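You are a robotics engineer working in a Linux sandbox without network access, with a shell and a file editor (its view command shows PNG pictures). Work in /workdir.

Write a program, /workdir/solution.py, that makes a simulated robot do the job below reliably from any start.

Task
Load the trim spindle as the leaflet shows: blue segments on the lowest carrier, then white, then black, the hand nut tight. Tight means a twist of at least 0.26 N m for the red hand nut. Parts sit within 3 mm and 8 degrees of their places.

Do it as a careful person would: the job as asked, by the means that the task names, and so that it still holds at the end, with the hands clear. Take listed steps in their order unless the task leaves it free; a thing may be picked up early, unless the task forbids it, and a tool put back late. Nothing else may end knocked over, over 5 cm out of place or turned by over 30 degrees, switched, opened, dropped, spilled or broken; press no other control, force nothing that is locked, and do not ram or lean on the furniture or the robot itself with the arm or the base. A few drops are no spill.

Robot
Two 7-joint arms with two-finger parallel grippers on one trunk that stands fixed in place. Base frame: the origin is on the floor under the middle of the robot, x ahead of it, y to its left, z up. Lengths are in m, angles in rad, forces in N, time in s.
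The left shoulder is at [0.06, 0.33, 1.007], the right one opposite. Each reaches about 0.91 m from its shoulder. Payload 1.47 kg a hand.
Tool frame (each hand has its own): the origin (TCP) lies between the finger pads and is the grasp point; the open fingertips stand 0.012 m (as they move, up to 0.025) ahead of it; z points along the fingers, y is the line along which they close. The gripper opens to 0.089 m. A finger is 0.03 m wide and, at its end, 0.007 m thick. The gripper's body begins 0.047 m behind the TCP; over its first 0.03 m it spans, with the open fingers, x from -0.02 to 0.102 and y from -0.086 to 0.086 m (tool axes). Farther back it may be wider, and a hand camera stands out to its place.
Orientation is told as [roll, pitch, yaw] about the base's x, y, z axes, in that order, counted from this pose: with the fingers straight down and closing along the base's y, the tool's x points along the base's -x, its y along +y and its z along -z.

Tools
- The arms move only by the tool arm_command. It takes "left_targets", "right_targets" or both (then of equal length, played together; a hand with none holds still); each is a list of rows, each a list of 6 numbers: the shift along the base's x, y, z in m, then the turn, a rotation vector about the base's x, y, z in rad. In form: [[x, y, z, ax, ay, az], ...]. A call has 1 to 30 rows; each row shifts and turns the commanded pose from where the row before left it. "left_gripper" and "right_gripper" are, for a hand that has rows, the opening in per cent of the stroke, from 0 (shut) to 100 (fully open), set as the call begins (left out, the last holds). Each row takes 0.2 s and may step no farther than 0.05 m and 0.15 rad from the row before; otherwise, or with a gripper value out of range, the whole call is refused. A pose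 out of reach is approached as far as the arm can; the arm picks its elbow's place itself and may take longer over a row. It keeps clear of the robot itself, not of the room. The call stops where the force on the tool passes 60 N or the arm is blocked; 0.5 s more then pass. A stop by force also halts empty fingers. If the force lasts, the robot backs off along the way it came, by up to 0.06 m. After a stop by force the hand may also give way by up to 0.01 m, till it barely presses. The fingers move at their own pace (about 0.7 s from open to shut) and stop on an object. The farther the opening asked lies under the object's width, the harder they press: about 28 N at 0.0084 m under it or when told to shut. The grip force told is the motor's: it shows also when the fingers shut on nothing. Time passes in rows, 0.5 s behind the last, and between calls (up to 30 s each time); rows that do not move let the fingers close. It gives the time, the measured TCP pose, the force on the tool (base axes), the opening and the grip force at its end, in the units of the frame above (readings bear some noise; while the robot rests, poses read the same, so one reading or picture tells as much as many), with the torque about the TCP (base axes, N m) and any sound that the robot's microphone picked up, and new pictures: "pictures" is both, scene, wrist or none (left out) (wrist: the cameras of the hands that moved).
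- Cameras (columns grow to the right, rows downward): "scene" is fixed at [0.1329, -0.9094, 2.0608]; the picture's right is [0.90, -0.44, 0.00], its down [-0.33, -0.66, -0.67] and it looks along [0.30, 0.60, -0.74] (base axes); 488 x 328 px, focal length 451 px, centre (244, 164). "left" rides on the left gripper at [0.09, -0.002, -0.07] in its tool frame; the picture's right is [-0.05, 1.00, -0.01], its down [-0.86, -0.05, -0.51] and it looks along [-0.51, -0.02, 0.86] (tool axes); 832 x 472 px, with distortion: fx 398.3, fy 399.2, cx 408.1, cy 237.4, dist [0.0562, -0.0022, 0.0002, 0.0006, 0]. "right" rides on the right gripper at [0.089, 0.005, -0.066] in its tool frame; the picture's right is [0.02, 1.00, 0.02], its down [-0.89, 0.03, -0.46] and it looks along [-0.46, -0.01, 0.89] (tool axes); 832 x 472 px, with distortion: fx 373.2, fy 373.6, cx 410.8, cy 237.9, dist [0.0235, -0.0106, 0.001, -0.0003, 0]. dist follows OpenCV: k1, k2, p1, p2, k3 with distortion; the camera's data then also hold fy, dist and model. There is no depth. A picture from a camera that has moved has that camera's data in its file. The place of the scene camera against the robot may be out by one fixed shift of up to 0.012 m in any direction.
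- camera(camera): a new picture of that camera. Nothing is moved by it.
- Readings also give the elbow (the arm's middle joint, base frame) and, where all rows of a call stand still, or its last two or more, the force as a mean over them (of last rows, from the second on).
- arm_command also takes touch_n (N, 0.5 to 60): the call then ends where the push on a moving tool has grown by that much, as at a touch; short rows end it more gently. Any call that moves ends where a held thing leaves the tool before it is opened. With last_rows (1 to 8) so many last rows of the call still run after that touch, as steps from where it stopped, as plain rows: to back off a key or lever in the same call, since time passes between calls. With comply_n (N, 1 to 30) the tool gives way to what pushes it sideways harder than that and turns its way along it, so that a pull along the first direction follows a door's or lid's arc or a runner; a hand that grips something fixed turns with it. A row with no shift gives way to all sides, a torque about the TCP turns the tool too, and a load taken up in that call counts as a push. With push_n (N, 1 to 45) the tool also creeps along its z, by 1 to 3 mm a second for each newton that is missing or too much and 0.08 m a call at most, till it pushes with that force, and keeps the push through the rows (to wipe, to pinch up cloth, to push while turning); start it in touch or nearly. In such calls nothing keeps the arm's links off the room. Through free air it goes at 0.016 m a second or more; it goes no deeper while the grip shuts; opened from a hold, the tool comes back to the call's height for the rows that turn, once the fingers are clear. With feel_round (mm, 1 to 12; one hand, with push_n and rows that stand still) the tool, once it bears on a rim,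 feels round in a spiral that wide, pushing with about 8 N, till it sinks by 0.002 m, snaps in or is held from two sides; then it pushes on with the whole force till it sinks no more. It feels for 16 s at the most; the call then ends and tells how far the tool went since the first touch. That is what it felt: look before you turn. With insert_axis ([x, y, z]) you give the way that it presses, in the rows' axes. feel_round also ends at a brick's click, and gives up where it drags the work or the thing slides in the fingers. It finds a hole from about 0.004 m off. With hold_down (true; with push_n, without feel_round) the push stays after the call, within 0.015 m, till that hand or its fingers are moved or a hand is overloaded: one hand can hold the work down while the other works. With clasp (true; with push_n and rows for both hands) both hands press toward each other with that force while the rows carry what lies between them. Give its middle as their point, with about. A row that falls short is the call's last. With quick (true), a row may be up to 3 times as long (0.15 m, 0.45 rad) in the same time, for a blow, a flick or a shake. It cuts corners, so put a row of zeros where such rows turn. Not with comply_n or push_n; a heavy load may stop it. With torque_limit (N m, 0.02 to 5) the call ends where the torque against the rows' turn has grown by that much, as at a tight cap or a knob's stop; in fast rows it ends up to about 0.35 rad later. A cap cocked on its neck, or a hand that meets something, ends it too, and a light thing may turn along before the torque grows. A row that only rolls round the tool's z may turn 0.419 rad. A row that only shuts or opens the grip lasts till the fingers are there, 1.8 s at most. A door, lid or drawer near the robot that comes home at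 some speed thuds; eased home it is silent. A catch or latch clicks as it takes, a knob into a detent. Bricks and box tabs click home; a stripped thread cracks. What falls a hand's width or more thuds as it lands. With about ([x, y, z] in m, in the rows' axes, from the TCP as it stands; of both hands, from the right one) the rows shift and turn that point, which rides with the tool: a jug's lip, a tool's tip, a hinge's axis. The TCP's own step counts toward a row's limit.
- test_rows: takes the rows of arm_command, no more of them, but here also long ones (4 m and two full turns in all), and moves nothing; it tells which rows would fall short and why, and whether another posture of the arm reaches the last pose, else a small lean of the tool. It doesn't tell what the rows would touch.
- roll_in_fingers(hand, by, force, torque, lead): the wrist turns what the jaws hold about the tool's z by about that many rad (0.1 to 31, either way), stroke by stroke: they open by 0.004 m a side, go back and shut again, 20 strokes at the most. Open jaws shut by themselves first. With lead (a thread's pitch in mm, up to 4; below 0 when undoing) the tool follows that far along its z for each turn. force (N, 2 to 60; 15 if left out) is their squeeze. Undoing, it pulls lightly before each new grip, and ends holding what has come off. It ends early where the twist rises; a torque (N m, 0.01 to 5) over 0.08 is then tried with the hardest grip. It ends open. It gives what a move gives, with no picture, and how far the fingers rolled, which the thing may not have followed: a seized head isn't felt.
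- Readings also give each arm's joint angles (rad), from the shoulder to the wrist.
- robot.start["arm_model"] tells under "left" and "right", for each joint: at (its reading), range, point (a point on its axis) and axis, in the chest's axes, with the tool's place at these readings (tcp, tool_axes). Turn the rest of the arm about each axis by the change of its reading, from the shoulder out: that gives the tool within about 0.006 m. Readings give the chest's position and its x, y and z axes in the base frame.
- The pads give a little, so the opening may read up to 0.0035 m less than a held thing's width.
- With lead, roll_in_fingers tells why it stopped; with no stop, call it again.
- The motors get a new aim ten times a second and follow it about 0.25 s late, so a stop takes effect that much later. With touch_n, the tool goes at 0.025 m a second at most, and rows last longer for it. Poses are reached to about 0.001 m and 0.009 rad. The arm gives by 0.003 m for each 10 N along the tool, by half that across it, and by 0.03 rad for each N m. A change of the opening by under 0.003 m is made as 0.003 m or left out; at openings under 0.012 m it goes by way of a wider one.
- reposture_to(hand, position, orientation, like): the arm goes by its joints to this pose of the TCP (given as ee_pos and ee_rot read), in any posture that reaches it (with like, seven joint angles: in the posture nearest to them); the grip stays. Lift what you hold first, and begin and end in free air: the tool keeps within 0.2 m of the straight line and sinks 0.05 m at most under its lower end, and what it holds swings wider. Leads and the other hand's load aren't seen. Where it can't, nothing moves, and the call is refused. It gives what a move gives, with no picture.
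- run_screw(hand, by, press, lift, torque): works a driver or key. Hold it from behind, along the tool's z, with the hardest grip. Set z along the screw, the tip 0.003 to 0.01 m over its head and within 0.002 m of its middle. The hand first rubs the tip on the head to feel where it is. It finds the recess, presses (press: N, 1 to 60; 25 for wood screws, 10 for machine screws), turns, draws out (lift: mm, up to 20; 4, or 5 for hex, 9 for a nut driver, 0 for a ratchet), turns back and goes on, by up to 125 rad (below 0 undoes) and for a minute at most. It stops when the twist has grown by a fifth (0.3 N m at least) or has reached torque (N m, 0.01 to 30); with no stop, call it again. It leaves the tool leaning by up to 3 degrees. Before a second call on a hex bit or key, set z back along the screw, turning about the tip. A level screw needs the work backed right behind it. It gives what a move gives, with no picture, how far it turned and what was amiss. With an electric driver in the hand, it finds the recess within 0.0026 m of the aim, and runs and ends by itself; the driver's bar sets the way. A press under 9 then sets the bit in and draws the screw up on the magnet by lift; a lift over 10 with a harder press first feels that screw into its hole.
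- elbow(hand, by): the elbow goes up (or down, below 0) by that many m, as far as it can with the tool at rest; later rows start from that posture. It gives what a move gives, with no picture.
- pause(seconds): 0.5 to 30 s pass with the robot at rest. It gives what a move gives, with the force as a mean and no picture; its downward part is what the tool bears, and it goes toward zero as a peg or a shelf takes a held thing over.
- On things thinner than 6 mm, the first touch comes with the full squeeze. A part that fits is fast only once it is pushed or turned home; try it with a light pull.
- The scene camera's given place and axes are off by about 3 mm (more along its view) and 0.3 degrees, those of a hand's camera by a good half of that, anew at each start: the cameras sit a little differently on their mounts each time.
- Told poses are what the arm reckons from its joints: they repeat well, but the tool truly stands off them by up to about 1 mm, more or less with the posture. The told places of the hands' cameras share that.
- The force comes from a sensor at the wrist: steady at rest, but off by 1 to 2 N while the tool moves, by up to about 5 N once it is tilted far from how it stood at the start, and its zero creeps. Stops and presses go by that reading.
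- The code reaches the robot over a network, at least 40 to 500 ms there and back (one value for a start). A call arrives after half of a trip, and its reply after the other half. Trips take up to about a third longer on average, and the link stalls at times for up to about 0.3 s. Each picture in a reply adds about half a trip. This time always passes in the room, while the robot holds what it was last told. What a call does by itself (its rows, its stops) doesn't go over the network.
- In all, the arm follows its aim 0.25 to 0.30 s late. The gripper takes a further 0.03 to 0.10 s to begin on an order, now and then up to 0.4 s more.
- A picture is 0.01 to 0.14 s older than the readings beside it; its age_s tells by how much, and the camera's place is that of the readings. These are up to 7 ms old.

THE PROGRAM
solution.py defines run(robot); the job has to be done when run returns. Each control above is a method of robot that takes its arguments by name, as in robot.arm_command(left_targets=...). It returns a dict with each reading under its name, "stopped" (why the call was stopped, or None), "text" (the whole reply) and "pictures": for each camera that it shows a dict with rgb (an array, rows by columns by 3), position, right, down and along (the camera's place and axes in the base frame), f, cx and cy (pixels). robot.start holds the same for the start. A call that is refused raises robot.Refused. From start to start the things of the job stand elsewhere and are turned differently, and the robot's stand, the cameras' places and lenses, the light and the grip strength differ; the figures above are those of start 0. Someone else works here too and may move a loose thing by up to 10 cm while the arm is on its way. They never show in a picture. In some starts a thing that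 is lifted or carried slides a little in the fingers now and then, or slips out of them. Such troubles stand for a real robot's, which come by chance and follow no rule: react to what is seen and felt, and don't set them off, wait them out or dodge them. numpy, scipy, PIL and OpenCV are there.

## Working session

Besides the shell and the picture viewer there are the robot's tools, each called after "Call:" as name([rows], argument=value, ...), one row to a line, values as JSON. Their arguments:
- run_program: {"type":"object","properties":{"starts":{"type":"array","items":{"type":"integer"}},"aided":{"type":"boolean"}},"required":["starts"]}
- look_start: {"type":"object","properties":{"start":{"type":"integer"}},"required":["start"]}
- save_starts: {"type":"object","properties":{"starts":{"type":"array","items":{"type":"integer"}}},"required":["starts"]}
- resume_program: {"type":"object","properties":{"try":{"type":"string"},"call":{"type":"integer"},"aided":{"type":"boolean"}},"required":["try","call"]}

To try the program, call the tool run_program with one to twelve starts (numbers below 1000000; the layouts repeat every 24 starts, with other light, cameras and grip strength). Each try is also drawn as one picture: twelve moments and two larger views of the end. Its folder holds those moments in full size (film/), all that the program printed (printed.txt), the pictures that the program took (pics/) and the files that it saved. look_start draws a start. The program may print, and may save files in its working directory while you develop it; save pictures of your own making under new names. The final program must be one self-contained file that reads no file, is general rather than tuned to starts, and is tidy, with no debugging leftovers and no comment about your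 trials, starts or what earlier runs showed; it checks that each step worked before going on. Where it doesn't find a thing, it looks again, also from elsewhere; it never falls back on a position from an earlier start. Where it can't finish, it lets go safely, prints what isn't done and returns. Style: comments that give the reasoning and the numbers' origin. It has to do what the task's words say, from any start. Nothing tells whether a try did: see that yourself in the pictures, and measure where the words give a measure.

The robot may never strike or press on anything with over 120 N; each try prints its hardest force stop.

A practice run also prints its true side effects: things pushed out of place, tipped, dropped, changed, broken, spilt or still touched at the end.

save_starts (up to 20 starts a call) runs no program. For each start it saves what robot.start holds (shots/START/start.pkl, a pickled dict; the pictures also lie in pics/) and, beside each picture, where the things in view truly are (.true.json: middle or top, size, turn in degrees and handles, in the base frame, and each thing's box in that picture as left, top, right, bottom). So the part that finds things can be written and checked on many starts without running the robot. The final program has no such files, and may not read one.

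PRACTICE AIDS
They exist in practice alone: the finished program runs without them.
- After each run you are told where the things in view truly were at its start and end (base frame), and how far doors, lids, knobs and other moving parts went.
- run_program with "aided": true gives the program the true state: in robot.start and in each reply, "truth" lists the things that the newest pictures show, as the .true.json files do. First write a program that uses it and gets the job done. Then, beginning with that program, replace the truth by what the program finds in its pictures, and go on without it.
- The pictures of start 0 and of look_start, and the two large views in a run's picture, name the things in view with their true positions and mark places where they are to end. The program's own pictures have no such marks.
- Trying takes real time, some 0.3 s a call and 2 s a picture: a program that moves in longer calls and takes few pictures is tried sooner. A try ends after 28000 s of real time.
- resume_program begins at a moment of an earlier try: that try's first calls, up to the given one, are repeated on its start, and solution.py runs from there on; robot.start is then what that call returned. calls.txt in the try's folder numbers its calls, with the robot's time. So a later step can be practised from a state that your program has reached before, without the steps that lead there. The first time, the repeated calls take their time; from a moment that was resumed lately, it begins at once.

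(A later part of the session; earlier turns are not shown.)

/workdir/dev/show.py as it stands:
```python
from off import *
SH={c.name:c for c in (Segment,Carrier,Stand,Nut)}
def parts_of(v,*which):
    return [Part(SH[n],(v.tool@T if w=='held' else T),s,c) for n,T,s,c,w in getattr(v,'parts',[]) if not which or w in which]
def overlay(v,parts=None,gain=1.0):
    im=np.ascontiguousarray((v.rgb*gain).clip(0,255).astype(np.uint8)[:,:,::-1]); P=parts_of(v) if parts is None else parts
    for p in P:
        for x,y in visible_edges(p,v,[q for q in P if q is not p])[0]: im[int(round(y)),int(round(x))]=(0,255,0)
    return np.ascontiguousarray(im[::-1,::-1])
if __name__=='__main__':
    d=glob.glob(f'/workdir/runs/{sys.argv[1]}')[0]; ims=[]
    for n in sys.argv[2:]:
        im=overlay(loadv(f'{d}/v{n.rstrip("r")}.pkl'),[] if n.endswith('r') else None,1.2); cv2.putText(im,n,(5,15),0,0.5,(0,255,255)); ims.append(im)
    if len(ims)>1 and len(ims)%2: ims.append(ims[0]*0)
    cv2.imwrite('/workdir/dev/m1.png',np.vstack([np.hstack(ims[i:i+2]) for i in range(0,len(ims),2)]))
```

```bash
cd /workdir; cat src/f_job.py
```

```text
# ----------------------------------------------------------------------------- the job

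# Where each camera looks straight down from, as (ahead, inward) from its shoulder. From
# 0.4 m up, the first round covers nearly all that the arms reach. The second sees it from
# elsewhere, and with the jaws nearly shut, since open they hide the near corners. None lies
# far outside the shoulder: a wall may stand there.
LOOKOUTS = ((STROKE, [(0.54, 0.01), (0.70, 0.02), (0.70, 0.25), (0.54, 0.25)]),
            (0.02, [(0.48, 0.18), (0.62, 0.30), (0.77, 0.14), (0.64, -0.04), (0.47, -0.03)]))
EASY_REACH = 0.6        # from the shoulder, as seen from above, for an upright tool
SNUG = 0.15             # N m: well under the twist that turns the loose stand along
TIGHT = 0.34            # N m: the 0.26 asked for, and the 0.08 by which readings jitter
PATIENCE = 20           # setbacks in a row, or moves without a part seated, before giving up


class Unfinished(Exception):
    """There is no way on."""


class Job:
    def __init__(self, robot):
        self.robot = robot
        self.hands = [Hand(robot, name) for name in HANDS]
        self.scene = None
        self.tight = False

    # ----- getting about

    def make_way_for(self, hand):
        for other in self.hands:
            if other is not hand or hand.splayed() and not hand.held:
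                LOG("splayed", hand.name) if other is hand else 0
                other.park()

    def heights(self, hand, way, obstacles, opening):
        """The least height of the tool at each pose of a way, for 8 mm of clearance even if
        what it holds has slid."""
        points = hand_points(opening)
        if hand.held:
            points = np.vstack([points, *(part.hull() for part in slidings(hand.held))])
        return np.array([T[2, 3] + obstacles.lack(hand, T, points) + 8 * MM for T in way])

    def fly(self, hand, goal):
        """Take the hand to a pose aloft, over everything. An empty one opens fully."""
        self.make_way_for(hand)
        if not hand.held and not hand.passes(hand.T, goal):
            hand.park()
        scene, across = self.scene, np.array([hand.T, *hand.way(hand.T, goal, 0.02)])
        levels = [self.heights(hand, across, Obstacles(scene, scene.parts, 14 * MM, profile),
                               STROKE).max() for profile in (Obstacles.STEEP, Obstacles.GENTLE)]
        level = next((z for z in np.clip(levels, scene.aloft, None) if z < scene.aloft + 0.1
                      and hand.reaches(at_height(across, z), -4).all()), scene.aloft)
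        corners = [at_height(T, max(level, T[2, 3])) for T in (hand.T, goal)]
        hand.go(*corners, goal, opening=None if hand.held else STROKE)

    def low_way(self, hand, goal):
        """Poses that take a held part round things rather than over them, and no higher than
        it must go, so that it has not far to fall should it slip."""
        scene = self.scene
        straight = np.array([hand.T, *hand.way(hand.T, goal, max(apart(hand.T, goal) / 30, 0.005))])
        t = np.linspace(0, 1, len(straight))[:, None]
        bulges = [(0, 0, 0)] + [polar(r, k * QUARTER / 2, 0) for r in (0.07, 0.14) for k in range(8)
                                if r < apart(hand.T, goal)]
        floor = scene.bench + 0.05      # the fingertips pass over any segment
        for profile in (Obstacles.STEEP, Obstacles.GENTLE):
            obstacles, ways = Obstacles(scene, scene.parts, 8 * MM, profile), []
            for bulge in bulges:
                way = straight.copy()
                way[:, :3, 3] += 27 / 4 * t ** 2 * (1 - t) * bulge      # widest at two thirds
                z = self.heights(hand, way, obstacles, round(hand.read("width"), 3)).clip(floor)
                z[[0, -1]] = np.maximum(z[[0, -1]], way[[0, -1], 2, 3])
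                z = ndimage.maximum_filter1d(z, 3)
                way = at_height(way, np.minimum(np.maximum.accumulate(z),   # up once, down once
                                                np.maximum.accumulate(z[::-1])[::-1]))
                if (z.max() < scene.aloft + 0.05 and hand.reaches(way, -4).all()
                        and (scene.clear[cells_of(way[:, :3, 3])].all() or not any(bulge))):
                    ways.append(way)
            if ways:
                return min(ways, key=lambda way: apart(way[1:], way[:-1])
                           @ (way[1:, 2, 3] - scene.bench) ** 2)
        return at_height(straight, max(scene.aloft, goal[2, 3]))

    def carry(self, hand, place):
        """Bring the held part to a pose in free air. The hand feels its way, since someone may
        have moved things after they were last seen."""
        goal = place @ inv(hand.held.T)
        way = self.low_way(hand, goal)
        LOG("way", len(way), apart(way[1:], way[:-1]).sum(), np.round((way[::3, 2, 3] - self.scene.bench) * 1e3).astype(int))
        with self.scene.attempt(goal):
            if hand.go(*way, goal, rests=0, touch_n=10):
                raise Setback(f"the {hand.held} met something on its way")

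    def rise(self, hand):
        if hand.T[2, 3] < self.scene.aloft - 5 * MM:
            hand.go(at_height(hand.T, self.scene.aloft))

    # ----- looking

    def lookouts(self, opening, spots, bench):
        for hand in sorted(self.hands, key=lambda hand: hand.parked):
            self.make_way_for(hand)
            x, y, _ = hand.shoulder
            for ahead, inward in spots:
                hand.go(hand.looking_down(x + ahead, y - np.sign(y) * inward, bench + 0.39),
                        opening=opening)
                yield hand, hand.look()

    def get_acquainted(self):
        """Find the parts, their scale and the bench's height, and true up the cameras."""
        for hand in self.hands:
            hand.park()
        looks = []
        for tour in LOOKOUTS:
            for hand, view in self.lookouts(*tour, BENCH_GUESS):
                looks.append((hand, view))
                views = [view for _, view in looks]
                if self.scene:
                    self.scene.observe(view)
                elif len(views) > 1 and (carrier := triangulate_carrier(views)):
                    self.scene = Scene(carrier)
                    for earlier in views[::-1]:
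                        self.scene.observe(earlier)
            if self.scene and self.scene.stand and not self.scene.missing():
                break
        scene = self.scene
        if not scene or not scene.stand:
            raise Unfinished("the stand and its carriers are not to be seen")
        LOG("tri", self.scene.bench, self.scene.scale, self.scene.missing())
        first, second = sorted(self.hands, key=lambda hand: hand.parked)
        for hand in first, second:
            height = self.feel_bench(hand)
            if hand is first:
                scene.set_bench(height)
            hand.sag = height - scene.bench
            own = [view.moved(pose((0, 0, -hand.sag))) for by, view in looks if by is hand]
            own += self.look_around(self.crowded_place(hand), hand)
            hand.mount = true_mount(own, scene.loose)
            for view in own:
                view.camera = view.camera @ hand.mount
            looks = [look for look in looks if look[0] is not hand] + [(hand, view) for view in own]
        scene.rescale([view for _, view in looks])
        scene.forget_sightings()
        LOG("felt", self.scene.bench, self.scene.scale, second.sag)

    def feel_bench(self, hand):
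        """The bench's height, by a light touch at the roomiest place in reach."""
        scene, opening = self.scene, 0.02
        room = depth_in(scene.work_area() & ~covered(scene.parts, 0))[::8, ::8].ravel()
        tools = poses_at(MAP[::8, ::8].reshape(-1, 2), scene.bench + fingertip(opening), [np.pi])
        obstacles = Obstacles(scene, scene.parts, 10 * MM, Obstacles.STEEP)
        tried = []
        for T in tools[np.argsort(-room)[:300], 0] @ DOWN:
            if (hand.reaches(at_height(T, scene.aloft), 30) and all(apart(T, U) > 0.04 for U in tried)
                    and obstacles.admit(hand, raised(T, 2 * MM), hand_points(opening))):
                tried.append(T)
                self.fly(hand, at_height(T, scene.aloft))
                hand.go(raised(T, 0.04), opening=opening, pace=0.025)
                touched = hand.go(raised(T, -0.012), touch_n=3, pace=0.005)
                height = hand.T[2, 3] - fingertip(opening)
                self.rise(hand)
                if touched and height < scene.bench + 8 * MM:      # else it met a part
                    return height
        raise Unfinished("the bench is not to be felt")

    def crowded_place(self, hand):
        """The part that has most others round it, of those in easy reach."""
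        places = np.array([part.T[:2, 3] for part in self.scene.loose])
        crowd = np.exp(-np.linalg.norm(places[:, None] - places, axis=2) / 0.1).sum(1)
        too_far = (np.linalg.norm(places - hand.shoulder[:2], axis=1) - EASY_REACH).clip(0)
        return places[np.argmax(crowd - 20 * too_far)]

    def look_around(self, place, hand=None):
        """Close pictures of a place from three sides, by this hand or else the nearer one.
        It turns over the nearest spot that is in easy reach and, for the wall's sake, well
        among the parts."""
        hand = hand or min(self.hands, key=lambda hand: np.linalg.norm(place - hand.shoulder[:2]))
        too_far = (np.linalg.norm(MAP - hand.shoulder[:2], axis=2) - EASY_REACH).clip(0)
        outside = depth_in(self.scene.work_area()) < 0.04
        cost = np.linalg.norm(MAP - place, axis=2) + 3 * too_far + outside
        spot, views = MAP.reshape(-1, 2)[cost.argmin()], []
        for turn in np.arctan2(*(hand.shoulder[:2] - spot)[::-1]) + np.array([-2, 0, 2]):
            self.fly(hand, pose((*spot, self.scene.aloft), (0, 0, turn)) @ DOWN)
            views.append(hand.look())
        return views

    def find_everything(self):
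        """Look over the bench, from one place after the other, till the spindle and all the
        parts are found. What turns up in a new place may have fallen, and gets a close look."""
        scene = self.scene
        scene.forget_sightings()
        last_place = min(self.hands, key=lambda hand: hand.parked).T
        for tour in LOOKOUTS:
            known, views = list(scene.loose), []
            for _, view in self.lookouts(*tour, scene.bench):
                views.append(view)
                scene.observe(view)
                if scene.complete():
                    break
            for part in [part for part in scene.loose if part not in known]:
                scene.loose.remove(part)
                self.examine(part)
            for shape, colour in scene.missing():
                self.search(Part(shape, last_place, scene.scale, colour), views)
            if scene.complete():
                return

    def search(self, part, views):
        """Look for a part that isn't upright on the bench: where it was lost, and then wherever
        these pictures and some of the spindle show something like it."""
        if self.examine(part):
            return
        views += self.look_around(self.scene.stand.T[:2, 3])
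        area = np.vstack(self.scene.footprints)[:, :2]          # it may bounce a good 10 cm
        finds = self.scene.find_fallen(part, views, area.min(0) - 0.12, area.max(0) + 0.12)
        LOG("coarse", [(round(s, 2), np.round(p.T[:3, 3], 3).tolist()) for s, p in finds[:3]])
        guesses = [guess for k, (support, guess) in enumerate(finds) if support
                   and all(apart(guess.T, better.T) > 0.05 for _, better in finds[:k])]
        for guess in guesses[:4]:
            if self.examine(guess):
                return

    def examine(self, guess):
        """Look closely for a fallen part round a guessed place. Returns whether it is there."""
        place = guess.T[:2, 3]
        finds = self.scene.find_fallen(guess, self.look_around(place), place - 0.09, place + 0.09)
        LOG("examine", guess, [round(s, 2) for s, p in finds[:4]], *[p.T for s, p in finds[:1]])
        if not finds or finds[0][0] < SUPPORTED + 0.05:
            return False
        self.scene.note_fallen(finds[0][1])
        return True

    def inspect_spindle(self):
        """Look at the spindle from aloft, across two corners of its post. This tells how the
        post is turned, and how high the parts on top sit."""
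        scene, views = self.scene, []
        tools = [at_height(scene.stand.T @ yawed((k + 0.5) * QUARTER) @ pose((-0.02, 0, 0)) @ DOWN,
                           scene.aloft) for k in range(4)]
        for _ in range(2):
            choices = [(hand, T) for hand in self.hands for T in tools if hand.reaches(T, 5)]
            if not choices:
                raise Setback("the stand is out of reach")
            hand, T = min(choices, key=lambda c: 30 * c[0].parked + len(c[0].way(c[0].T, c[1])))
            tools = [other for other in tools if other is not T]
            self.fly(hand, T)
            view, before = hand.look(), scene.stand.T
            if not scene.track_spindle(view) or apart(before, scene.stand.T) > 0.01:
                raise Setback("the stand has been moved")
            # The pictures disagree a little on where the spindle is; the last one holds.
            views = [earlier.moved(scene.stand.T @ inv(before)) for earlier in views] + [view]
        post = scene.stand.at(scene.stand.T)
        fit_upright(post, views, scene.stack)
        turn = wrap(yaw_of(post.T) - yaw_of(scene.stand.T), QUARTER)
        LOG("post", turn / DEG, [round(wrap(yaw_of(c.T) - yaw_of(post.T), QUARTER) / DEG, 1) for c in scene.carriers])
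        if not scene.stack or abs(turn) < 6 * DEG:      # the carriers' slack allows no more
            scene.stand.T, scene.stand.seen_from = scene.stand.T @ yawed(turn), 0
        for part in scene.top_tier:
            self.check_seated(part, views)

    def check_seated(self, part, views):
        """Take a part off the books of the spindle unless the pictures show it in its seat.
        A segment is too small for one picture to tell its height."""
        scene, seen = self.scene, part.at(part.T)
        others = [other for other in [scene.stand, *scene.stack] if other is not part]
        doubt = (spread(xy=1.5, z=2 * (len(views) > 1), tilt=4, yaw=3) if part.shape is Segment
                 else spread(xy=1, z=5, tilt=1, yaw=3 * (part.shape is Carrier)))
        support = fit(seen, [view.keener() for view in views], doubt, others)
        LOG("seated", part, support, inv(part.T) @ seen.T)
        if support < CONFIRMED or not is_seated(seen.T, part.T):
            scene.stack.remove(part)
            raise Setback(f"the {part} is not in its seat")
        if part.shape is Carrier:
            part.T = at_height(levelled(seen.T), part.T[2, 3])

    # ----- handling

    def confirm(self, part, view):
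        """See that a part still is where the plan has it, and find its place exactly."""
< truncated lines 277-280 >
...other in [scene.stand, *scene.stack] if other is not part]
        if part in scene.loose and fit_upright(seen, [view.keener()], others) < CONFIRMED:
            scene.loose.remove(part)
        if (part not in scene.parts or part.colour != colour or apart(seen.T, planned) > 6 * MM
                or abs(yaw_of(inv(planned) @ seen.T)) > 8 * DEG):
            raise Setback(f"the {part} is not where it was")
        part.T = seen.T

    def take(self, move):
        """Look at a part once more from above, and grip it."""
        scene, (part, hand, grip) = self.scene, move[:3]
        with scene.attempt(part.T @ grip.approach):
            self.fly(hand, scene.overlooking(part.T @ grip.approach))
        if not part.astray:             # that has just been seen from three sides
            self.confirm(part, hand.look())
        goal = part.T @ grip.approach
        above = np.ptp(part.hull()[:, 2]) - part.size(TIP_HEIGHT[part.shape]) + 0.015
        lifting = part in scene.loose
        if lifting:                     # should the grip fail, it has to be looked for anew
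            scene.loose.remove(part)
        with scene.attempt(goal):
            hand.go(at_height(goal, scene.aloft), raised(goal, above), opening=grip.opening,
                    pace=0.025)
            if hand.go(goal, touch_n=6, pace=0.005) and hand.T[2, 3] > goal[2, 3] + 3 * MM:
                raise Setback(f"the fingers met something on their way to the {part}")
            hand.jaws(0)
            if abs(hand.read("width") - grip.width) > 4 * MM:
                hand.jaws(grip.opening)
                raise Setback(f"the fingers have no proper hold of the {part}")
        held = inv(hand.T) @ goal @ inv(grip.T)
        held[1, 3] = inv(grip.T)[1, 3]  # the jaws have centred it
        hand.held = part.at(held) if lifting else None

    def let_go(self, hand):
        """Open the fingers just clear of the part. Returns it, where it then is."""
        part, hand.held = hand.held.at(hand.T @ hand.held.T), None
        hand.jaws(hand.read("width") + 8 * MM)
        return part

    def look_at_held(self, hand):
        """A picture, in which the held part is found anew: it may have slid in the fingers."""
        view, held = hand.look(), hand.held
        turns = held.shape is not Nut
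        views, still, slid = [view.from_tool().keener()], held.at(held.T), slidings(held)
        supports = [fit(still, views, spread(xy=1.2, z=0.5, tilt=0.5, yaw=2 * turns)) + 0.03,
                    *(fit(part, views, spread(xy=3, z=3, tilt=5, yaw=4 * turns)) for part in slid)]
        hand.held = [still, *slid][np.argmax(supports)]
        LOG("held", held, np.round(supports, 2), inv(held.T) @ hand.held.T)
        return view

    def set_down(self, hand, place):
        self.carry(hand, raised(place, 0.025))
        self.look_at_held(hand)
        hand.go(raised(place @ inv(hand.held.T), -4 * MM), touch_n=4, pace=0.005)
        part = self.let_go(hand)
        # Unless it went upright onto the bench itself, it has to be looked for.
        if tilt_of(part.T) < 8 * DEG and part.T[2, 3] < self.scene.bench + 4 * MM:
            self.scene.loose.append(part.at(at_height(levelled(part.T), self.scene.bench)))
        self.rise(hand)

    def slide_stand(self, move):
        """The stand may weigh more than the 14 N that a hand can lift, so it is slid. The
        hand takes 9 to 12 N of its weight (a millimetre makes 3), which keeps it from tipping."""
        hand = move.hand
        self.take(move)
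        before, unloaded, lift = hand.T, hand.read("force")[2], 0
        while lift < 7 and unloaded - hand.read("force")[2] < 9:
            hand.command([[0, 0, MM, 0, 0, 0]])
            lift += 1
        goal = at_height(move.place @ move.grip.T, hand.T[2, 3])
        hand.command(rows_of([hand.T, *hand.way(hand.T, goal, 0.005)]), touch_n=14)
        hand.command([[0, 0, -lift * MM, 0, 0, 0]])
        hand.jaws(move.grip.opening)
        self.scene.move_spindle(at_height(levelled(hand.T @ inv(before) @ move.part.T),
                                          move.part.T[2, 3]) @ inv(move.part.T))
        self.rise(hand)

    def line_up(self, hand, seat, height):
        """Hold the part at this height over its seat, by a picture that shows both. Returns
        the tool's pose for the part in its seat."""
        scene = self.scene
        self.carry(hand, raised(scene.top.T @ seat, height))
        for _ in range(3):
            view, before = self.look_at_held(hand), scene.top.T
            found = scene.track_spindle(view)
            if not found or apart(before, scene.top.T) > 8 * MM:
                raise Setback("the stand has been moved")
            goal = scene.top.T @ seat @ inv(hand.held.T)
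            if tilt_of(hand.T @ hand.held.T) > 12 * DEG or apart(goal, hand.T) > 12 * MM:
                raise Setback(f"the {hand.held} has slid too far in the fingers")
            if apart(goal, hand.T) < 3 * MM and tilt_of(hand.T @ hand.held.T) < 2 * DEG:
                break
            hand.go(raised(goal, height), touch_n=8)
        return goal

    def seat_segment(self, hand, seat):
        """Lower a segment into its pocket, which is 3 mm deep. If it stops over half way
        down, it is lined up afresh; in the end it may be left to slide in off its chamfer."""
        for allowed in (1.7, 1.7, 2.4):
            goal = self.line_up(hand, seat, 0.02)
            # The arm's error is alike through one descent, so the second leg makes it good.
            if not hand.go(raised(goal, 9 * MM), touch_n=4, pace=0.004):
                hand.go(raised(goal, 5.5 * MM), raised(goal, -3 * MM), touch_n=4, pace=0.002)
            LOG("down", hand.held, hand.reading["stopped"] is not None, inv(goal) @ hand.T)
            if hand.T[2, 3] - goal[2, 3] < allowed * MM:
                return self.leave_seated(hand, seat, 0.03)
            hand.go(raised(goal, 0.02))
        self.scene.mishaps.append(goal)
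        raise Setback(f"the {hand.held} doesn't go into its pocket")

    def seat_carrier(self, hand, seat):
        stand = self.scene.stand
        stud_top, shoulder = stand.points([(0, 0, Stand.height), (0, 0, Stand.shoulder)])[:, 2]
        seat_z = (self.scene.top.T @ seat)[2, 3]
        goal = self.line_up(hand, seat, stud_top - seat_z + 0.02)
        # The stud would meet the palm, 47 mm behind the TCP, before the lowest carrier is
        # home. That one slides the last bit down the post by itself.
        end = at_height(goal, max(goal[2, 3] - 2 * MM, stud_top - 0.044))
        for force in (8, 12):           # the bore has 0.4 mm of play, less than the arm's error
            if hand.T[2, 3] > end[2, 3] + 8 * MM and not hand.go(
                    raised(goal, shoulder - seat_z + 6 * MM), touch_n=force - 2, pace=0.005):
                hand.go(raised(goal, shoulder - seat_z + 2 * MM), end, touch_n=force, pace=0.005)
                LOG("down", hand.held, hand.reading["stopped"], inv(goal) @ hand.T) if hand.reading["stopped"] and force == 8 and hand.T[2, 3] > end[2, 3] + 8 * MM else 0
        for twist in (0, 0, 4, -8):     # it may catch on the stud, and again on the post's end
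            LOG("down", hand.held, hand.reading["stopped"], inv(goal) @ hand.T)
            if hand.T[2, 3] < end[2, 3] + 8 * MM:
                return self.leave_seated(hand, seat, self.scene.aloft - hand.T[2, 3])
            if twist:
                hand.command([[0, 0, 2 * MM, 0, 0, twist * DEG]])
            hand.command([STILL] * 2, push_n=8, feel_round=3, insert_axis=[0, 0, -1])
        raise Setback("the carrier doesn't go down the post")

    def leave_seated(self, hand, seat, height):
        """Let go, back off by this height, and see that the part sits."""
        scene, seated = self.scene, self.scene.top.T @ seat
        part = self.let_go(hand)
        if apart(part.T, seated) > 3 * MM:      # feeling for the seat has dragged the stand
            scene.move_spindle(pose((*(part.T - seated)[:2, 3], 0)))
        part.T = scene.top.T @ seat
        scene.stack.append(part)
        hand.go(raised(hand.T, height))
        view = hand.look()
        scene.track_spindle(view)
        self.check_seated(part, [view])
        self.rise(hand)

    def seat_nut(self, hand, seat):
        stud = self.scene.stand.points((0, 0, Stand.height))[2] - (self.scene.top.T @ seat)[2, 3]
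        goal = self.line_up(hand, seat, stud + 0.016)
        hand.go(raised(goal, stud + 3 * MM), goal, touch_n=3, pace=0.003)
        LOG("down", hand.held, hand.reading["stopped"], inv(goal) @ hand.T)
        hand.command([STILL] * 2, push_n=6, feel_round=3)
        LOG("felt", hand.held, hand.reading["stopped"], inv(goal) @ hand.T)
        nut, hand.held = hand.held, None
        for _ in range(6):              # each call makes nearly three of at most twelve turns
            snug = hand.roll(30, torque=SNUG)
            LOG("roll", nut, (hand.reading["stopped"], hand.reading.get("fingers rolled")), inv(goal) @ hand.T)
            if snug:
                break
        hand.go(raised(hand.T, 0.03))
        view = hand.look()
        nut = nut.at(self.scene.top.T @ seat)
        self.scene.stack.append(nut)
        self.scene.track_spindle(view)
        self.check_seated(nut, [view])
        self.rise(hand)

    def unscrew(self, hand):
        """Take off a nut that has not run down to its seat."""
        for _ in range(6):
            hand.roll(-30)
            LOG("undo", hand.reading["stopped"], hand.reading.get("fingers rolled"), hand.read("width"), hand.T)
            if hand.read("gripper_force") > 1:  # the fingers stay shut on what has come off
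                return hand.jaws(0)
        hand.held = None
        raise Unfinished("the nut is stuck on the stud")

    def tighten(self):
        """Turn the snug nut on, till the wrist feels the twist that is asked for."""
        scene, nut = self.scene, self.scene.stack[-1]
        efforts = {(hand, grip): 9 * (hand.parked + scene.failures(T)) + abs(hand.posture(T)[2] - 1)
                   for grip in seating_grips(nut) for hand in self.hands for T in [nut.T @ grip.T]
                   if hand.reaches(at_height(T, scene.aloft), 5)}
        if not efforts:
            raise Unfinished("the nut is out of reach")
        hand, grip = min(efforts, key=efforts.get)
        zero = hand.read("wrist_torque")[2]
        self.take(Move(nut, hand, grip, None, None))
        # The stand would turn along unless it is pressed onto the bench. Too hard a press,
        # though, makes smooth pads slide down the nut, so it grows only as needed.
        twists, lowest = [0], hand.T[2, 3] - 3 * MM
        for press in (7, 7, 7, 7, 9, 11, 13, 15, 17, 19):
            hand.command([[0, 0, 0, 0, 0, -0.1]], push_n=press, hold_down=True)
            twists.append(hand.read("wrist_torque")[2] - zero)
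            self.tight = max(np.mean(twists[-2:]), twists[-1] - 0.1) > TIGHT
            if self.tight or hand.T[2, 3] < lowest:
                break
        LOG("twists", np.round(twists[1:], 2), zero, hand.T[2, 3] - lowest)
        hand.jaws(grip.opening)
        hand.go(raised(hand.T, 0.05))

    # ----- the whole

    def plan(self):
        scene = self.scene
        if scene.missing():
            self.find_everything()
        kind, _ = scene.wanted()
        if not any(part.kind == kind for part in scene.loose):
            raise Unfinished(f"no {name_of(kind)} is to be found")
        careful, bold, boldest = (Planner(scene, self.hands, boldness) for boldness in range(3))
        move = (careful.tidy_one() or bold.tidy_one() or careful.stand_move() or bold.stand_move()
                or careful.seat_one() or bold.seat_one() or careful.ready_one() or bold.ready_one()
                or boldest.tidy_one() or boldest.ready_one() or bold.make_room())
        if not move:
            raise Unfinished(f"no {name_of(kind)} can be brought to its seat")
        return move

    def step(self):
        scene = self.scene
        if len(scene.stack) == len(ORDER):
            return self.tighten()
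        move = self.plan()
        if move.seat is not None and move.part.shape is not Segment:
            self.inspect_spindle()
            move = self.plan()
        LOG("MOVE", move)
        if move.part not in scene.loose:
            return self.slide_stand(move)
        on_stud = move.part.shape is Nut and apart(move.part.T, scene.stand.T) < 5 * MM
        self.take(move)
        if on_stud:
            self.unscrew(move.hand)
        if move.seat is None:
            return self.set_down(move.hand, move.place)
        seating = {Segment: self.seat_segment, Carrier: self.seat_carrier, Nut: self.seat_nut}
        seating[move.part.shape](move.hand, move.seat)

    def empty(self, hand):
        """Take a hand aloft, after setting down whatever it holds."""
        if hand.flipped():
            hand.park()
        self.rise(hand)
        if hand.held:
            place = Planner(self.scene, self.hands, boldness=1).resting_place(hand)
            self.fly(hand, at_height(place @ inv(hand.held.T), self.scene.aloft))
            self.set_down(hand, place)

    def work(self):
        self.get_acquainted()
        best, idle, upset = 0, 0, False
        while not self.tight:
            try:
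                if upset:
                    for hand in self.hands:
                        self.empty(hand)
                    self.find_everything()
                    upset = False
                self.step()
            except (Setback, self.robot.Refused) as setback:
                print(f"Setback: {setback}.")
                upset = True
            idle = 0 if len(self.scene.stack) > best else idle + 1
            best = max(best, len(self.scene.stack))
            if idle > PATIENCE:
                raise Unfinished("too many tries have brought nothing")

    def withdraw(self):
        """Leave the hands empty and clear, however the work has ended."""
        for hand in self.hands:
            if self.scene:
                with suppress(Setback, self.robot.Refused):
                    self.empty(hand)
            with suppress(Setback, self.robot.Refused):
                if hand.held:           # no good place was to be had: onto what lies beneath
                    hand.go(at_height(hand.T, self.scene.bench), touch_n=4, pace=0.005)
                    self.let_go(hand)
                    self.rise(hand)
            with suppress(self.robot.Refused):
                hand.park()


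def run(robot):
    job = Job(robot)
    try:
        job.work()
        print("The spindle is loaded and its nut is tight.")
    except (Unfinished, Setback, robot.Refused) as reason:
        left = Counter(map(name_of, ORDER[len(job.scene.stack) if job.scene else 0:]))
        steps = [f"putting on {count} x {name}" for name, count in left.items()]
        print(f"Stopped: {reason}. Not done: {', '.join([*steps, 'tightening the nut'])}.")
    finally:
        job.withdraw()
```

```bash
cd /workdir; cat src/e_plan.py
```

```text
# ---------------------------------------------------------------------------- planning

class Grip:
    """A way to hold a part: the tool's pose T in the part's frame. The jaws close across
    `point` (nominal mm), where the fingertips end. The tool may lean about the closing
    line, which reaches farther; above 0 it leans away from its camera's side."""

    def __init__(self, part, point, yaw, width, lean, aside=None, twist=0.0, room=14):
        if aside is None:               # the tips' low corner dips a little under the point
            dip = min(2.8, point[2] - 2.2)
            aside = -np.sign(lean) * max(0, 15 - dip / max(abs(np.sin(lean)), 0.01))
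        self.lean, self.twist, self.width = lean, twist, float(part.size(width))
        self.opening = (self.width + 25 * MM * abs(np.sin(twist))) / np.cos(twist) + room * MM
        at = part.unrolled() @ pose(part.size(point), (0, 0, yaw))
        tool = pose(turn=(0, lean, 0)) @ DOWN @ pose((-aside * MM, 0, -fingertip(self.width)))
        self.T = at @ tool
        # Jaws that come at a twist turn the part square to themselves as they close.
        self.approach = at @ yawed(twist) @ tool

    @property
    def points(self):
        return np.vstack([hand_points(self.opening), hand_points(self.width)])


# How high on each part the fingertips end: over the pocket's rim (3.3), over the plate,
# on the knob, and as low on the post as the palm allows.
TIP_HEIGHT = {Segment: 5.6, Carrier: 14, Nut: 6, Stand: 64}


def slidings(held):
    """A held part as it is, and as it would be on its way out between the fingertips."""
    depth = held.shape.height - TIP_HEIGHT[held.shape]
    return [held.at(raised(held.T, z * MM)) for z in np.arange(0, depth - 1.5, 6)]


def seating_grips(part, fine=False):
    """The grips in which a part can go to its seat. A fine choice has more of them."""
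    point, width = (0, 0, TIP_HEIGHT[part.shape]), part.shape.grip_width
    if part.shape is Segment:
        # End to end, with the camera outside, or the hand would meet the post; on the
        # lowest carrier it even has to lean away from it. The fingers stand 5 mm
        # outward, to pass the neighbouring segments.
        return [Grip(part, point, np.pi, width, lean * DEG, aside=-5) for lean in (0, -9)]
    return [Grip(part, point, yaw * DEG, width, 0) for yaw in range(0, 360, 15 if fine else 30)]


def holds(part, fine=False):
    """Where a part can be gripped: point, yaw, width and twist."""
    z, flat = TIP_HEIGHT[part.shape], not part.overturned()
    if part.shape is not Segment:
        on_rim = abs(np.sin(part.roll())) > 0.5
        step = 90 if part.shape is Stand else 180 if on_rim else 15 if fine else 30
        heights = (z, 86) if part.shape is Stand else (z,)      # over a second carrier's hub
        for height, yaw in product(heights, range(0, 360, step)):
            yield (0, 0, height), yaw * DEG, part.shape.grip_width, 0
        return
    slants = (list(product((0, 18, -18), (0, 25, -25, 38, -38, 50, -50))) if fine
              else [(0, 0), (18, 0), (-18, 0), (18, 25), (-18, -25)])
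    for side in (90, -90):
        # End to end; on its round back, one end is under 5 mm high. Or across the band,
        # whose curve adds 2 mm to its width.
        yield (0, 0, z if flat or part.roll() < 0 else 2.2), (90 + side) * DEG, Segment.grip_width, 0
        for at, twist in slants:
            yield (on_band(at * DEG, z, -1) * (flat, 1, 1), (at * flat + side) * DEG,
                   2 * BAND_HALF + 2, twist * DEG)


def carrying_grips(part, fine=False):
    """The grips in which a part can be moved about the bench, the plainest first. The arm
    reaches farthest with the tool leaning by about 45 degrees."""
    leans = (0, 20, -20, 35, -35, 48) + fine * (39, -39, 42, -42, 45, 55)
    grips = [Grip(part, point, yaw, width, lean * DEG, twist=twist)
             for point, yaw, width, twist in holds(part, fine) for lean in leans]
    return sorted(grips, key=lambda grip: abs(grip.lean) + 2 * abs(grip.twist) - grip.width)


def narrow_grips(part):
    """More grips, for a part that is hemmed in: the jaws barely open, and off its middle."""
    return [Grip(part, point, yaw, width, lean * DEG, aside, room=7)
            for lean, aside in ((0, 0), (0, 10), (0, -10), (10, 5), (10, -10), (-10, 10), (-10, -5),
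                                (22, -3), (-22, 3), (35, None), (-35, None))
            for point, yaw, width, twist in holds(part) if not twist]


def off_upright(part, T):
    """How far a part in this pose is from standing properly. A segment's two faces are alike."""
    return abs(wrap(tilt_of(T), np.pi)) if part.shape is Segment else tilt_of(T)


def rightings(part, grip):
    """Ways to let an overturned part go, relative to its upright place. The hand can't lean
    enough to right it fully, but it need only be rolled past the point where it tips: 30
    degrees for a segment on edge, 66 for the nut on its head. The fingers' corners need
    12 mm under it."""
    lying = inv(part.unrolled())
    turn = 50 * DEG if part.shape is Segment else min(80 * DEG, tilt_of(lying) - 20 * DEG)
    for angle in (turn, -turn) * part.overturned():
        T = pose(turn=angle * (lying @ grip.T)[:3, 1]) @ lying
        if (off_upright(part, T) < off_upright(part, lying) - turn / 2
                and tilt_of(T @ grip.T @ DOWN) < 62 * DEG):
            yield raised(T, max(0.012, -part.at(T).bottom()))


def first(moves):
    return next(filter(None, moves), None)


def poses_at(places, z, yaws):
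    """Level poses for every place (first axis) and yaw (second axis)."""
    T = np.tile([pose((0, 0, z), (0, 0, yaw)) for yaw in yaws], (len(places), 1, 1, 1))
    T[..., :2, 3] = places[:, None]
    return T


def off_line(points, a, b):
    """The points' distances from the stretch between a and b, as seen from above."""
    along = ((points - a) * (b - a)).sum(-1) / (((b - a) ** 2).sum(-1) + 1e-9)
    return np.linalg.norm(points - a - along.clip(0, 1)[..., None] * (b - a), axis=-1)


# A part goes either to a seat (relative to the top part) or to a place on the bench.
Move = namedtuple("Move", "part hand grip seat place")


class Planner:
    """Chooses the next move. The bolder it is (0 to 2), the more of the arms' last reserve it
    uses, the closer it passes by things, and the more tries it gives to what has failed."""
    AMPLE = 28                          # mm of reach to spare at a place of our own choosing

    def __init__(self, scene, hands, boldness):
        self.scene, self.hands, self.boldness, self.bold = scene, hands, boldness, boldness > 0
        self.spare, self.margin, self.profile = ((16, 5 * MM, Obstacles.STEEP),
                                                 (3, 3 * MM, Obstacles.GENTLE),
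                                                 (-1, 3 * MM, Obstacles.LOW))[boldness]

    def obstacles(self, without, margin=None, profile=None):
        parts = [part for part in self.scene.parts if part not in without]
        return Obstacles(self.scene, parts, margin or self.margin, profile or self.profile)

    def reaches(self, hand, T, spare):
        """Whether the hand can come down on these tool poses from aloft."""
        way = np.array([self.scene.overlooking(T), at_height(T, self.scene.aloft), T])
        return hand.reaches(way, spare).all(0)

    def takes(self, part, choices, ignored=()):
        """Of pairs of hand and grip, those that can take the part where it lies."""
        obstacles = self.obstacles([part, *ignored])
        return [(hand, grip) for hand, grip in choices for T in [part.T @ grip.approach]
                if self.reaches(hand, T, self.spare) and obstacles.admit(hand, T, grip.points)
                and self.scene.failures(T) <= self.boldness]

    def squeezes_in(self, part):
        """The same for a part that is hemmed in, going by its neighbours' true shapes."""
        near = [other for other in self.scene.parts
                if other is not part and apart(other.T, part.T) < 0.15]
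        points = np.vstack([other.hull() for other in [self.scene.stand, *near]])
        points = points[:, None] - np.arange(0, 0.06, 0.015)[:, None] * (0, 0, 1)   # the way down
        gaps = {grip: gap_to_boxes(local(part.T @ grip.T, points), np.vstack(
                    [hand_boxes(grip.opening), hand_boxes(grip.width + 2 * MM)[:6]])).min()
                for grip in narrow_grips(part)}
        roomy = sorted((grip for grip in gaps if gaps[grip] > 0),
                       key=lambda grip: -min(gaps[grip], 2.5 * MM))
        return self.takes(part, self.either_hand(roomy), near)

    def either_hand(self, grips):
        return [(hand, grip) for grip in grips for hand in self.hands]

    def seatings(self, part):
        """For each pair of hand and grip, the seats that it can put a wanted part in."""
        scene, (_, seats) = self.scene, self.scene.wanted()
        if part.shape is not Segment:   # the others fit four ways round
            seats = [seats[0] @ yawed(k * QUARTER) for k in range(4)]
        around = [scene.stand] * (part.shape is not Segment)
        obstacles = self.obstacles([*scene.stack, *around], 4 * MM, Obstacles.GENTLE)
        choices = self.either_hand(seating_grips(part, self.bold))
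        return {(hand, grip): fitting for hand, grip in choices
                if (fitting := [seat for seat in seats for T in [scene.top.T @ seat @ grip.T]
                                if self.reaches(hand, T, self.spare)
                                and obstacles.admit(hand, T, grip.points)])}

    def effort(self, move):
        """Short ways and little turning are best, and a hand that is out already."""
        A, B = move.part.T @ move.grip.T, self.scene.top.T @ move.seat @ move.grip.T
        now, first, second = move.hand.posture(np.array([move.hand.T, A, B]))[2]
        turning = abs(now - first) + 2 * abs(first - second) + abs(second)
        return (apart(A, B) + 0.03 * turning + abs(move.grip.lean) + 0.1 * move.hand.parked
                + self.scene.failures(B))

    def wanted_parts(self):
        kind, _ = self.scene.wanted()
        parts = [part for part in self.scene.loose if part.kind == kind and not part.astray]
        return sorted(parts, key=lambda part: apart(part.T, self.scene.stand.T))

    def strays(self):
        return [part for part in self.scene.loose if part.astray]

    def tidy_one(self):
        """Set a part that has gone astray down properly."""
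        return first(self.put_aside(part) for part in self.strays())

    def seat_one(self):
        """The easiest move that takes a part straight to its seat."""
        parts = self.wanted_parts()
        seatings = parts and self.seatings(parts[0])
        moves = [Move(part, hand, grip, seat, None) for part in parts
                 for hand, grip in self.takes(part, seatings) for seat in seatings[hand, grip]]
        return min(moves, key=self.effort, default=None)

    def ready_one(self):
        """Set a part down where it can be taken straight to its seat."""
        parts = self.wanted_parts()
        takers = parts and list(self.seatings(parts[0]))
        return takers and first(self.shift(part, takers) for part in parts)

    def make_room(self):
        """When no wanted part can be brought on: put one, or else a neighbour, elsewhere."""
        wanted = self.wanted_parts() + self.strays()
        nearest = sorted(self.scene.loose, key=lambda a: min(apart(a.T, b.T) for b in wanted))
        return first(self.put_aside(part, *[(other.T, other.T) for other in [part, *wanted]])
                     for part in nearest)

    def put_aside(self, part, *keep_off):
        """Move a part to where it is easy to take, well off some stretches between poses."""
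        return self.shift(part, self.either_hand(seating_grips(part.at(np.eye(4)))[::3]), keep_off)

    def free_spots(self, part, turns, keep_off):
        """Poses in which the part could lie, 20 mm from the bench's edge and from strange
        things, and well off some stretches. Near and roomy ones come first."""
        scene = self.scene
        radius, area = part.size(part.shape.radius), scene.work_area()
        others = covered([other for other in scene.parts if other is not part], 0)
        places, inside, room = (a[::8, ::8] for a in (
            MAP, depth_in(area) - radius, depth_in(area & ~others) - radius))
        # A segment is slim, and fits where its circle would not.
        good = (inside > 0.015) & (room > (-0.012 if part.shape is Segment else 0.006))
        for A, B in keep_off:           # 30 mm more than the stand would need there
            good &= off_line(places, A[:2, 3], B[:2, 3]) > radius + 0.09
        spots = poses_at(places[good], scene.bench, yaw_of(part.T) + turns)
        cost = apart(spots, part.T) + 0.02 * abs(turns) - 4 * room[good, None].clip(None, 0.025)
        return spots.reshape(-1, 4, 4)[np.argsort(cost, axis=None)]

    def shift(self, part, takers, keep_off=()):
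        """Move a part to a free place from which one of the takers can take it."""
        givers = self.takes(part, self.either_hand(carrying_grips(part, self.bold)))
        if self.bold and not givers:
            givers = self.squeezes_in(part)
        spots = self.free_spots(part, np.arange(-180, 180, 30) * DEG,
                                [(self.scene.stand.T, self.scene.stand.T), *keep_off])
        taken = np.transpose([self.reaches(hand, spots @ grip.T, self.AMPLE)
                              for hand, grip in takers])
        spots, taken = spots[taken.any(1)], taken[taken.any(1)]
        obstacles = self.obstacles([part], self.margin + 5 * MM)
        # What can't be righted from where it lies is moved as it is, to where there is more room.
        plain = inv(part.unrolled()) if part.overturned() else pose((0, 0, 0.015 * abs(part.roll())))
        ways = [(hand, grip, release) for hand, grip in givers for release in rightings(part, grip)]
        for hand, grip, release in ways + [(hand, grip, plain) for hand, grip in givers]:
            points = np.vstack([grip.points, part.at(inv(grip.T)).hull()])
            tools = raised(spots @ release @ grip.T, 2 * MM)
            untried = self.scene.failures(tools) == 0
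            for i in np.flatnonzero(self.reaches(hand, tools, 16) & untried)[:200]:
                if (obstacles.admit(hand, tools[i], points)
                        and any(able and obstacles.admit(taker, spots[i] @ hold.T, hold.points)
                                for able, (taker, hold) in zip(taken[i], takers))
                        and hand.passes(*raised([part.T @ grip.approach, tools[i]], 0.03))):
                    return Move(part, hand, grip, None, spots[i] @ release)
        return None

    def resting_place(self, hand):
        """The nearest good place for the part that a hand holds: upright, or else leaning
        just as it is held."""
        scene, part = self.scene, hand.held.at(hand.T @ hand.held.T)
        releases = np.eye(4), inv(at_height(levelled(part.T), part.bottom())) @ part.T
        obstacles = self.obstacles([], 6 * MM)
        points = np.vstack([hand_points(hand.read("width") + 8 * MM), hand.held.hull()])
        for keep_off, release in product([[scene.stand.T, *scene.mishaps[-1:]], []], releases):
            turns = np.arange(-90, 91, 45) * DEG
            places = self.free_spots(part, turns, [(T, T) for T in keep_off]) @ release
            tools = places @ inv(hand.held.T)
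            for i in np.flatnonzero(self.reaches(hand, tools, 10)):
                if (obstacles.admit(hand, raised(tools[i], 6 * MM), points)
                        and hand.passes(hand.T, at_height(tools[i], scene.aloft))):
                    return places[i]
        raise Setback(f"there is no room to set the {part} down")

    def pocket_tools(self, stands):
        """For poses of the stand, and each pocket of its lowest carrier: grips and tool poses."""
        stand = self.scene.stand
        pocket = raised(pose(stand.size(Carrier.pocket)), stand.size(Stand.foot))
        grips = seating_grips(Part(Segment, pocket, stand.scale))
        return [[(grip, stands @ yawed(k * QUARTER) @ pocket @ grip.T) for grip in grips]
                for k in range(4)]

    def served(self, stands, spare):
        """For poses of the stand, whether some hand reaches each of its pockets."""
        return np.all([np.any([np.all([self.reaches(hand, T, spare) for _, T in tools], 0)
                               for hand in self.hands], 0)
                       for tools in self.pocket_tools(stands)], 0)

    def unhindered(self, stand, obstacles):
        return all(obstacles.admit(self.hands[0], T, grip.points) or
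                   obstacles.admit(self.hands[1], T, grip.points)
                   for tools in self.pocket_tools(stand) for grip, T in tools)

    def stand_move(self):
        """A move toward having the stand where the hands can get all round it; None if it
        is there. It is slid no farther than it has to be, once its way is cleared."""
        scene, T = self.scene, self.scene.stand.T
        spare, margin = (2, 4 * MM) if scene.stack else (18, 8 * MM)
        if self.served(T, spare) and self.unhindered(
                T, self.obstacles(scene.parts, margin, Obstacles.GENTLE)):
            return None
        places = MAP[::4, ::4][(depth_in(scene.work_area()) > 0.075)[::4, ::4]]
        places = places[np.linalg.norm(places - T[:2, 3], axis=1) < 0.22]
        turns = np.arange(-25, 26, 12.5) * DEG
        goals = poses_at(places, scene.bench, yaw_of(T) + turns)
        in_way = np.transpose([off_line(part.hull()[::5, None, :2], T[:2, 3], places).min(0)
                               < scene.stand.size(Stand.radius + 8) for part in scene.loose])
        # Clearing a part away counts like sliding the stand farther by the part's radius.
        clearing = in_way @ [part.size(part.shape.radius) for part in scene.loose]
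        cost = np.where(self.served(goals, self.AMPLE),
                        apart(goals, T) + 0.02 * abs(turns) + clearing[:, None], np.inf)
        handle = scene.top if len(scene.carriers) == len(TIERS) else scene.stand
        obstacles = self.obstacles([scene.stand, handle], profile=Obstacles.GENTLE)
        holders = [(hand, grip) for hand, grip in self.either_hand(carrying_grips(handle))
                   for tool in [handle.T @ grip.T] if self.reaches(hand, tool, 8)
                   and obstacles.admit(hand, tool, grip.points) and scene.failures(tool) < 2]
        obstacles = self.obstacles(scene.parts, 14 * MM, Obstacles.GENTLE)
        for index in np.argsort(cost, axis=None)[:min(300, np.isfinite(cost).sum())]:
            i, j = np.unravel_index(index, cost.shape)
            place = goals[i, j] @ inv(T) @ handle.T
            holder = next(((hand, grip) for hand, grip in holders
                           if self.reaches(hand, place @ grip.T, 8) and np.ptp(
                               hand.posture(np.array([handle.T, place]) @ grip.T)[2]) < 2), None)
            if holder and self.unhindered(goals[i, j], obstacles):
                if not in_way[i].any():
                    return Move(handle, *holder, None, place)
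                for k in np.flatnonzero(in_way[i]):
                    if move := self.put_aside(scene.loose[k], (T, goals[i, j])):
                        return move
        return None
```

```bash
cd /workdir; cat dev/rs.py; cat dev/t20.py
```

```text
from show import *
import os
def scene_at(run,n,first=14):
    d=f'/workdir/runs/{run}'; v=loadv(f'{d}/v{n}.pkl')
    st=parts_of(v,'stand')[0]
    cache=f'/tmp/clear_{run}.pkl'
    if os.path.exists(cache): clear,fp=pickle.load(open(cache,'rb'))
    else:
        v0=loadv(f'{d}/v{first}.pkl'); car=[p for p in parts_of(v0,'loose') if p.shape is Carrier][0]
        s=Scene(car)
        for k in list(range(first,-1,-1))+list(range(first)): s.observe(loadv(f'{d}/v{k}.pkl'))
        clear,fp=s.clear,s.footprints; pickle.dump((clear,fp),open(cache,'wb'))
    sc=Scene(st); sc.bench=np.median([p.T[2,3] for p in parts_of(v,'loose')]); sc.stand=st; sc.stack=parts_of(v,'stack'); sc.loose=parts_of(v,'loose'); sc.clear=clear; sc.footprints=fp
    for p in sc.loose: p.astray=tilt_of(p.T)>0.01 or p.T[2,3]>sc.bench+0.003
    r=FakeRobot(int(run.split('start')[1])); hands=[Hand(r,h) for h in HANDS]
    return sc,hands
from rs import *
def simulate(S,hands,name):
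    out=[]; t0=time.time()
    for h in hands: h.parked=True
    for it in range(60):
        if len(S.stack)==16: break
        careful,bold=Planner(S,hands,False),Planner(S,hands,True)
        for tag,f in (('S',careful.stand_move),('S!',bold.stand_move),('',careful.seat_one),('!',bold.seat_one),('',careful.ready_one),('!',bold.ready_one),('ROOM',bold.make_room)):
            m=f()
            if m: break
        else: out.append('STUCK'); break
        for h in hands: h.parked=h is not m.hand
        nm=(m.part.colour[:3] if m.part.shape is Segment else m.part.shape.name[:3])
        if m.part not in S.loose: out.append(f'{tag}SLIDE'); S.move_spindle(m.place@inv(m.part.T))
        elif m.seat is None: out.append(f'{tag}>{nm}{m.grip.lean/DEG:.0f}'); m.part.T=m.place
        else:
            ok=m.hand.passes(raised(m.part.T@m.grip.T,.04),raised(S.top.T@m.seat@m.grip.T,.04))
            out.append(f'{tag}{nm.upper()[0]}'+('' if ok else '??')); S.loose.remove(m.part); m.part.T=S.top.T@m.seat; S.stack.append(m.part)
    print(name,len(out),round(time.time()-t0),' '.join(out),flush=True)
for run in sys.argv[1:]:
    sc,hands=scene_at(run,14); simulate(sc,hands,run)
```

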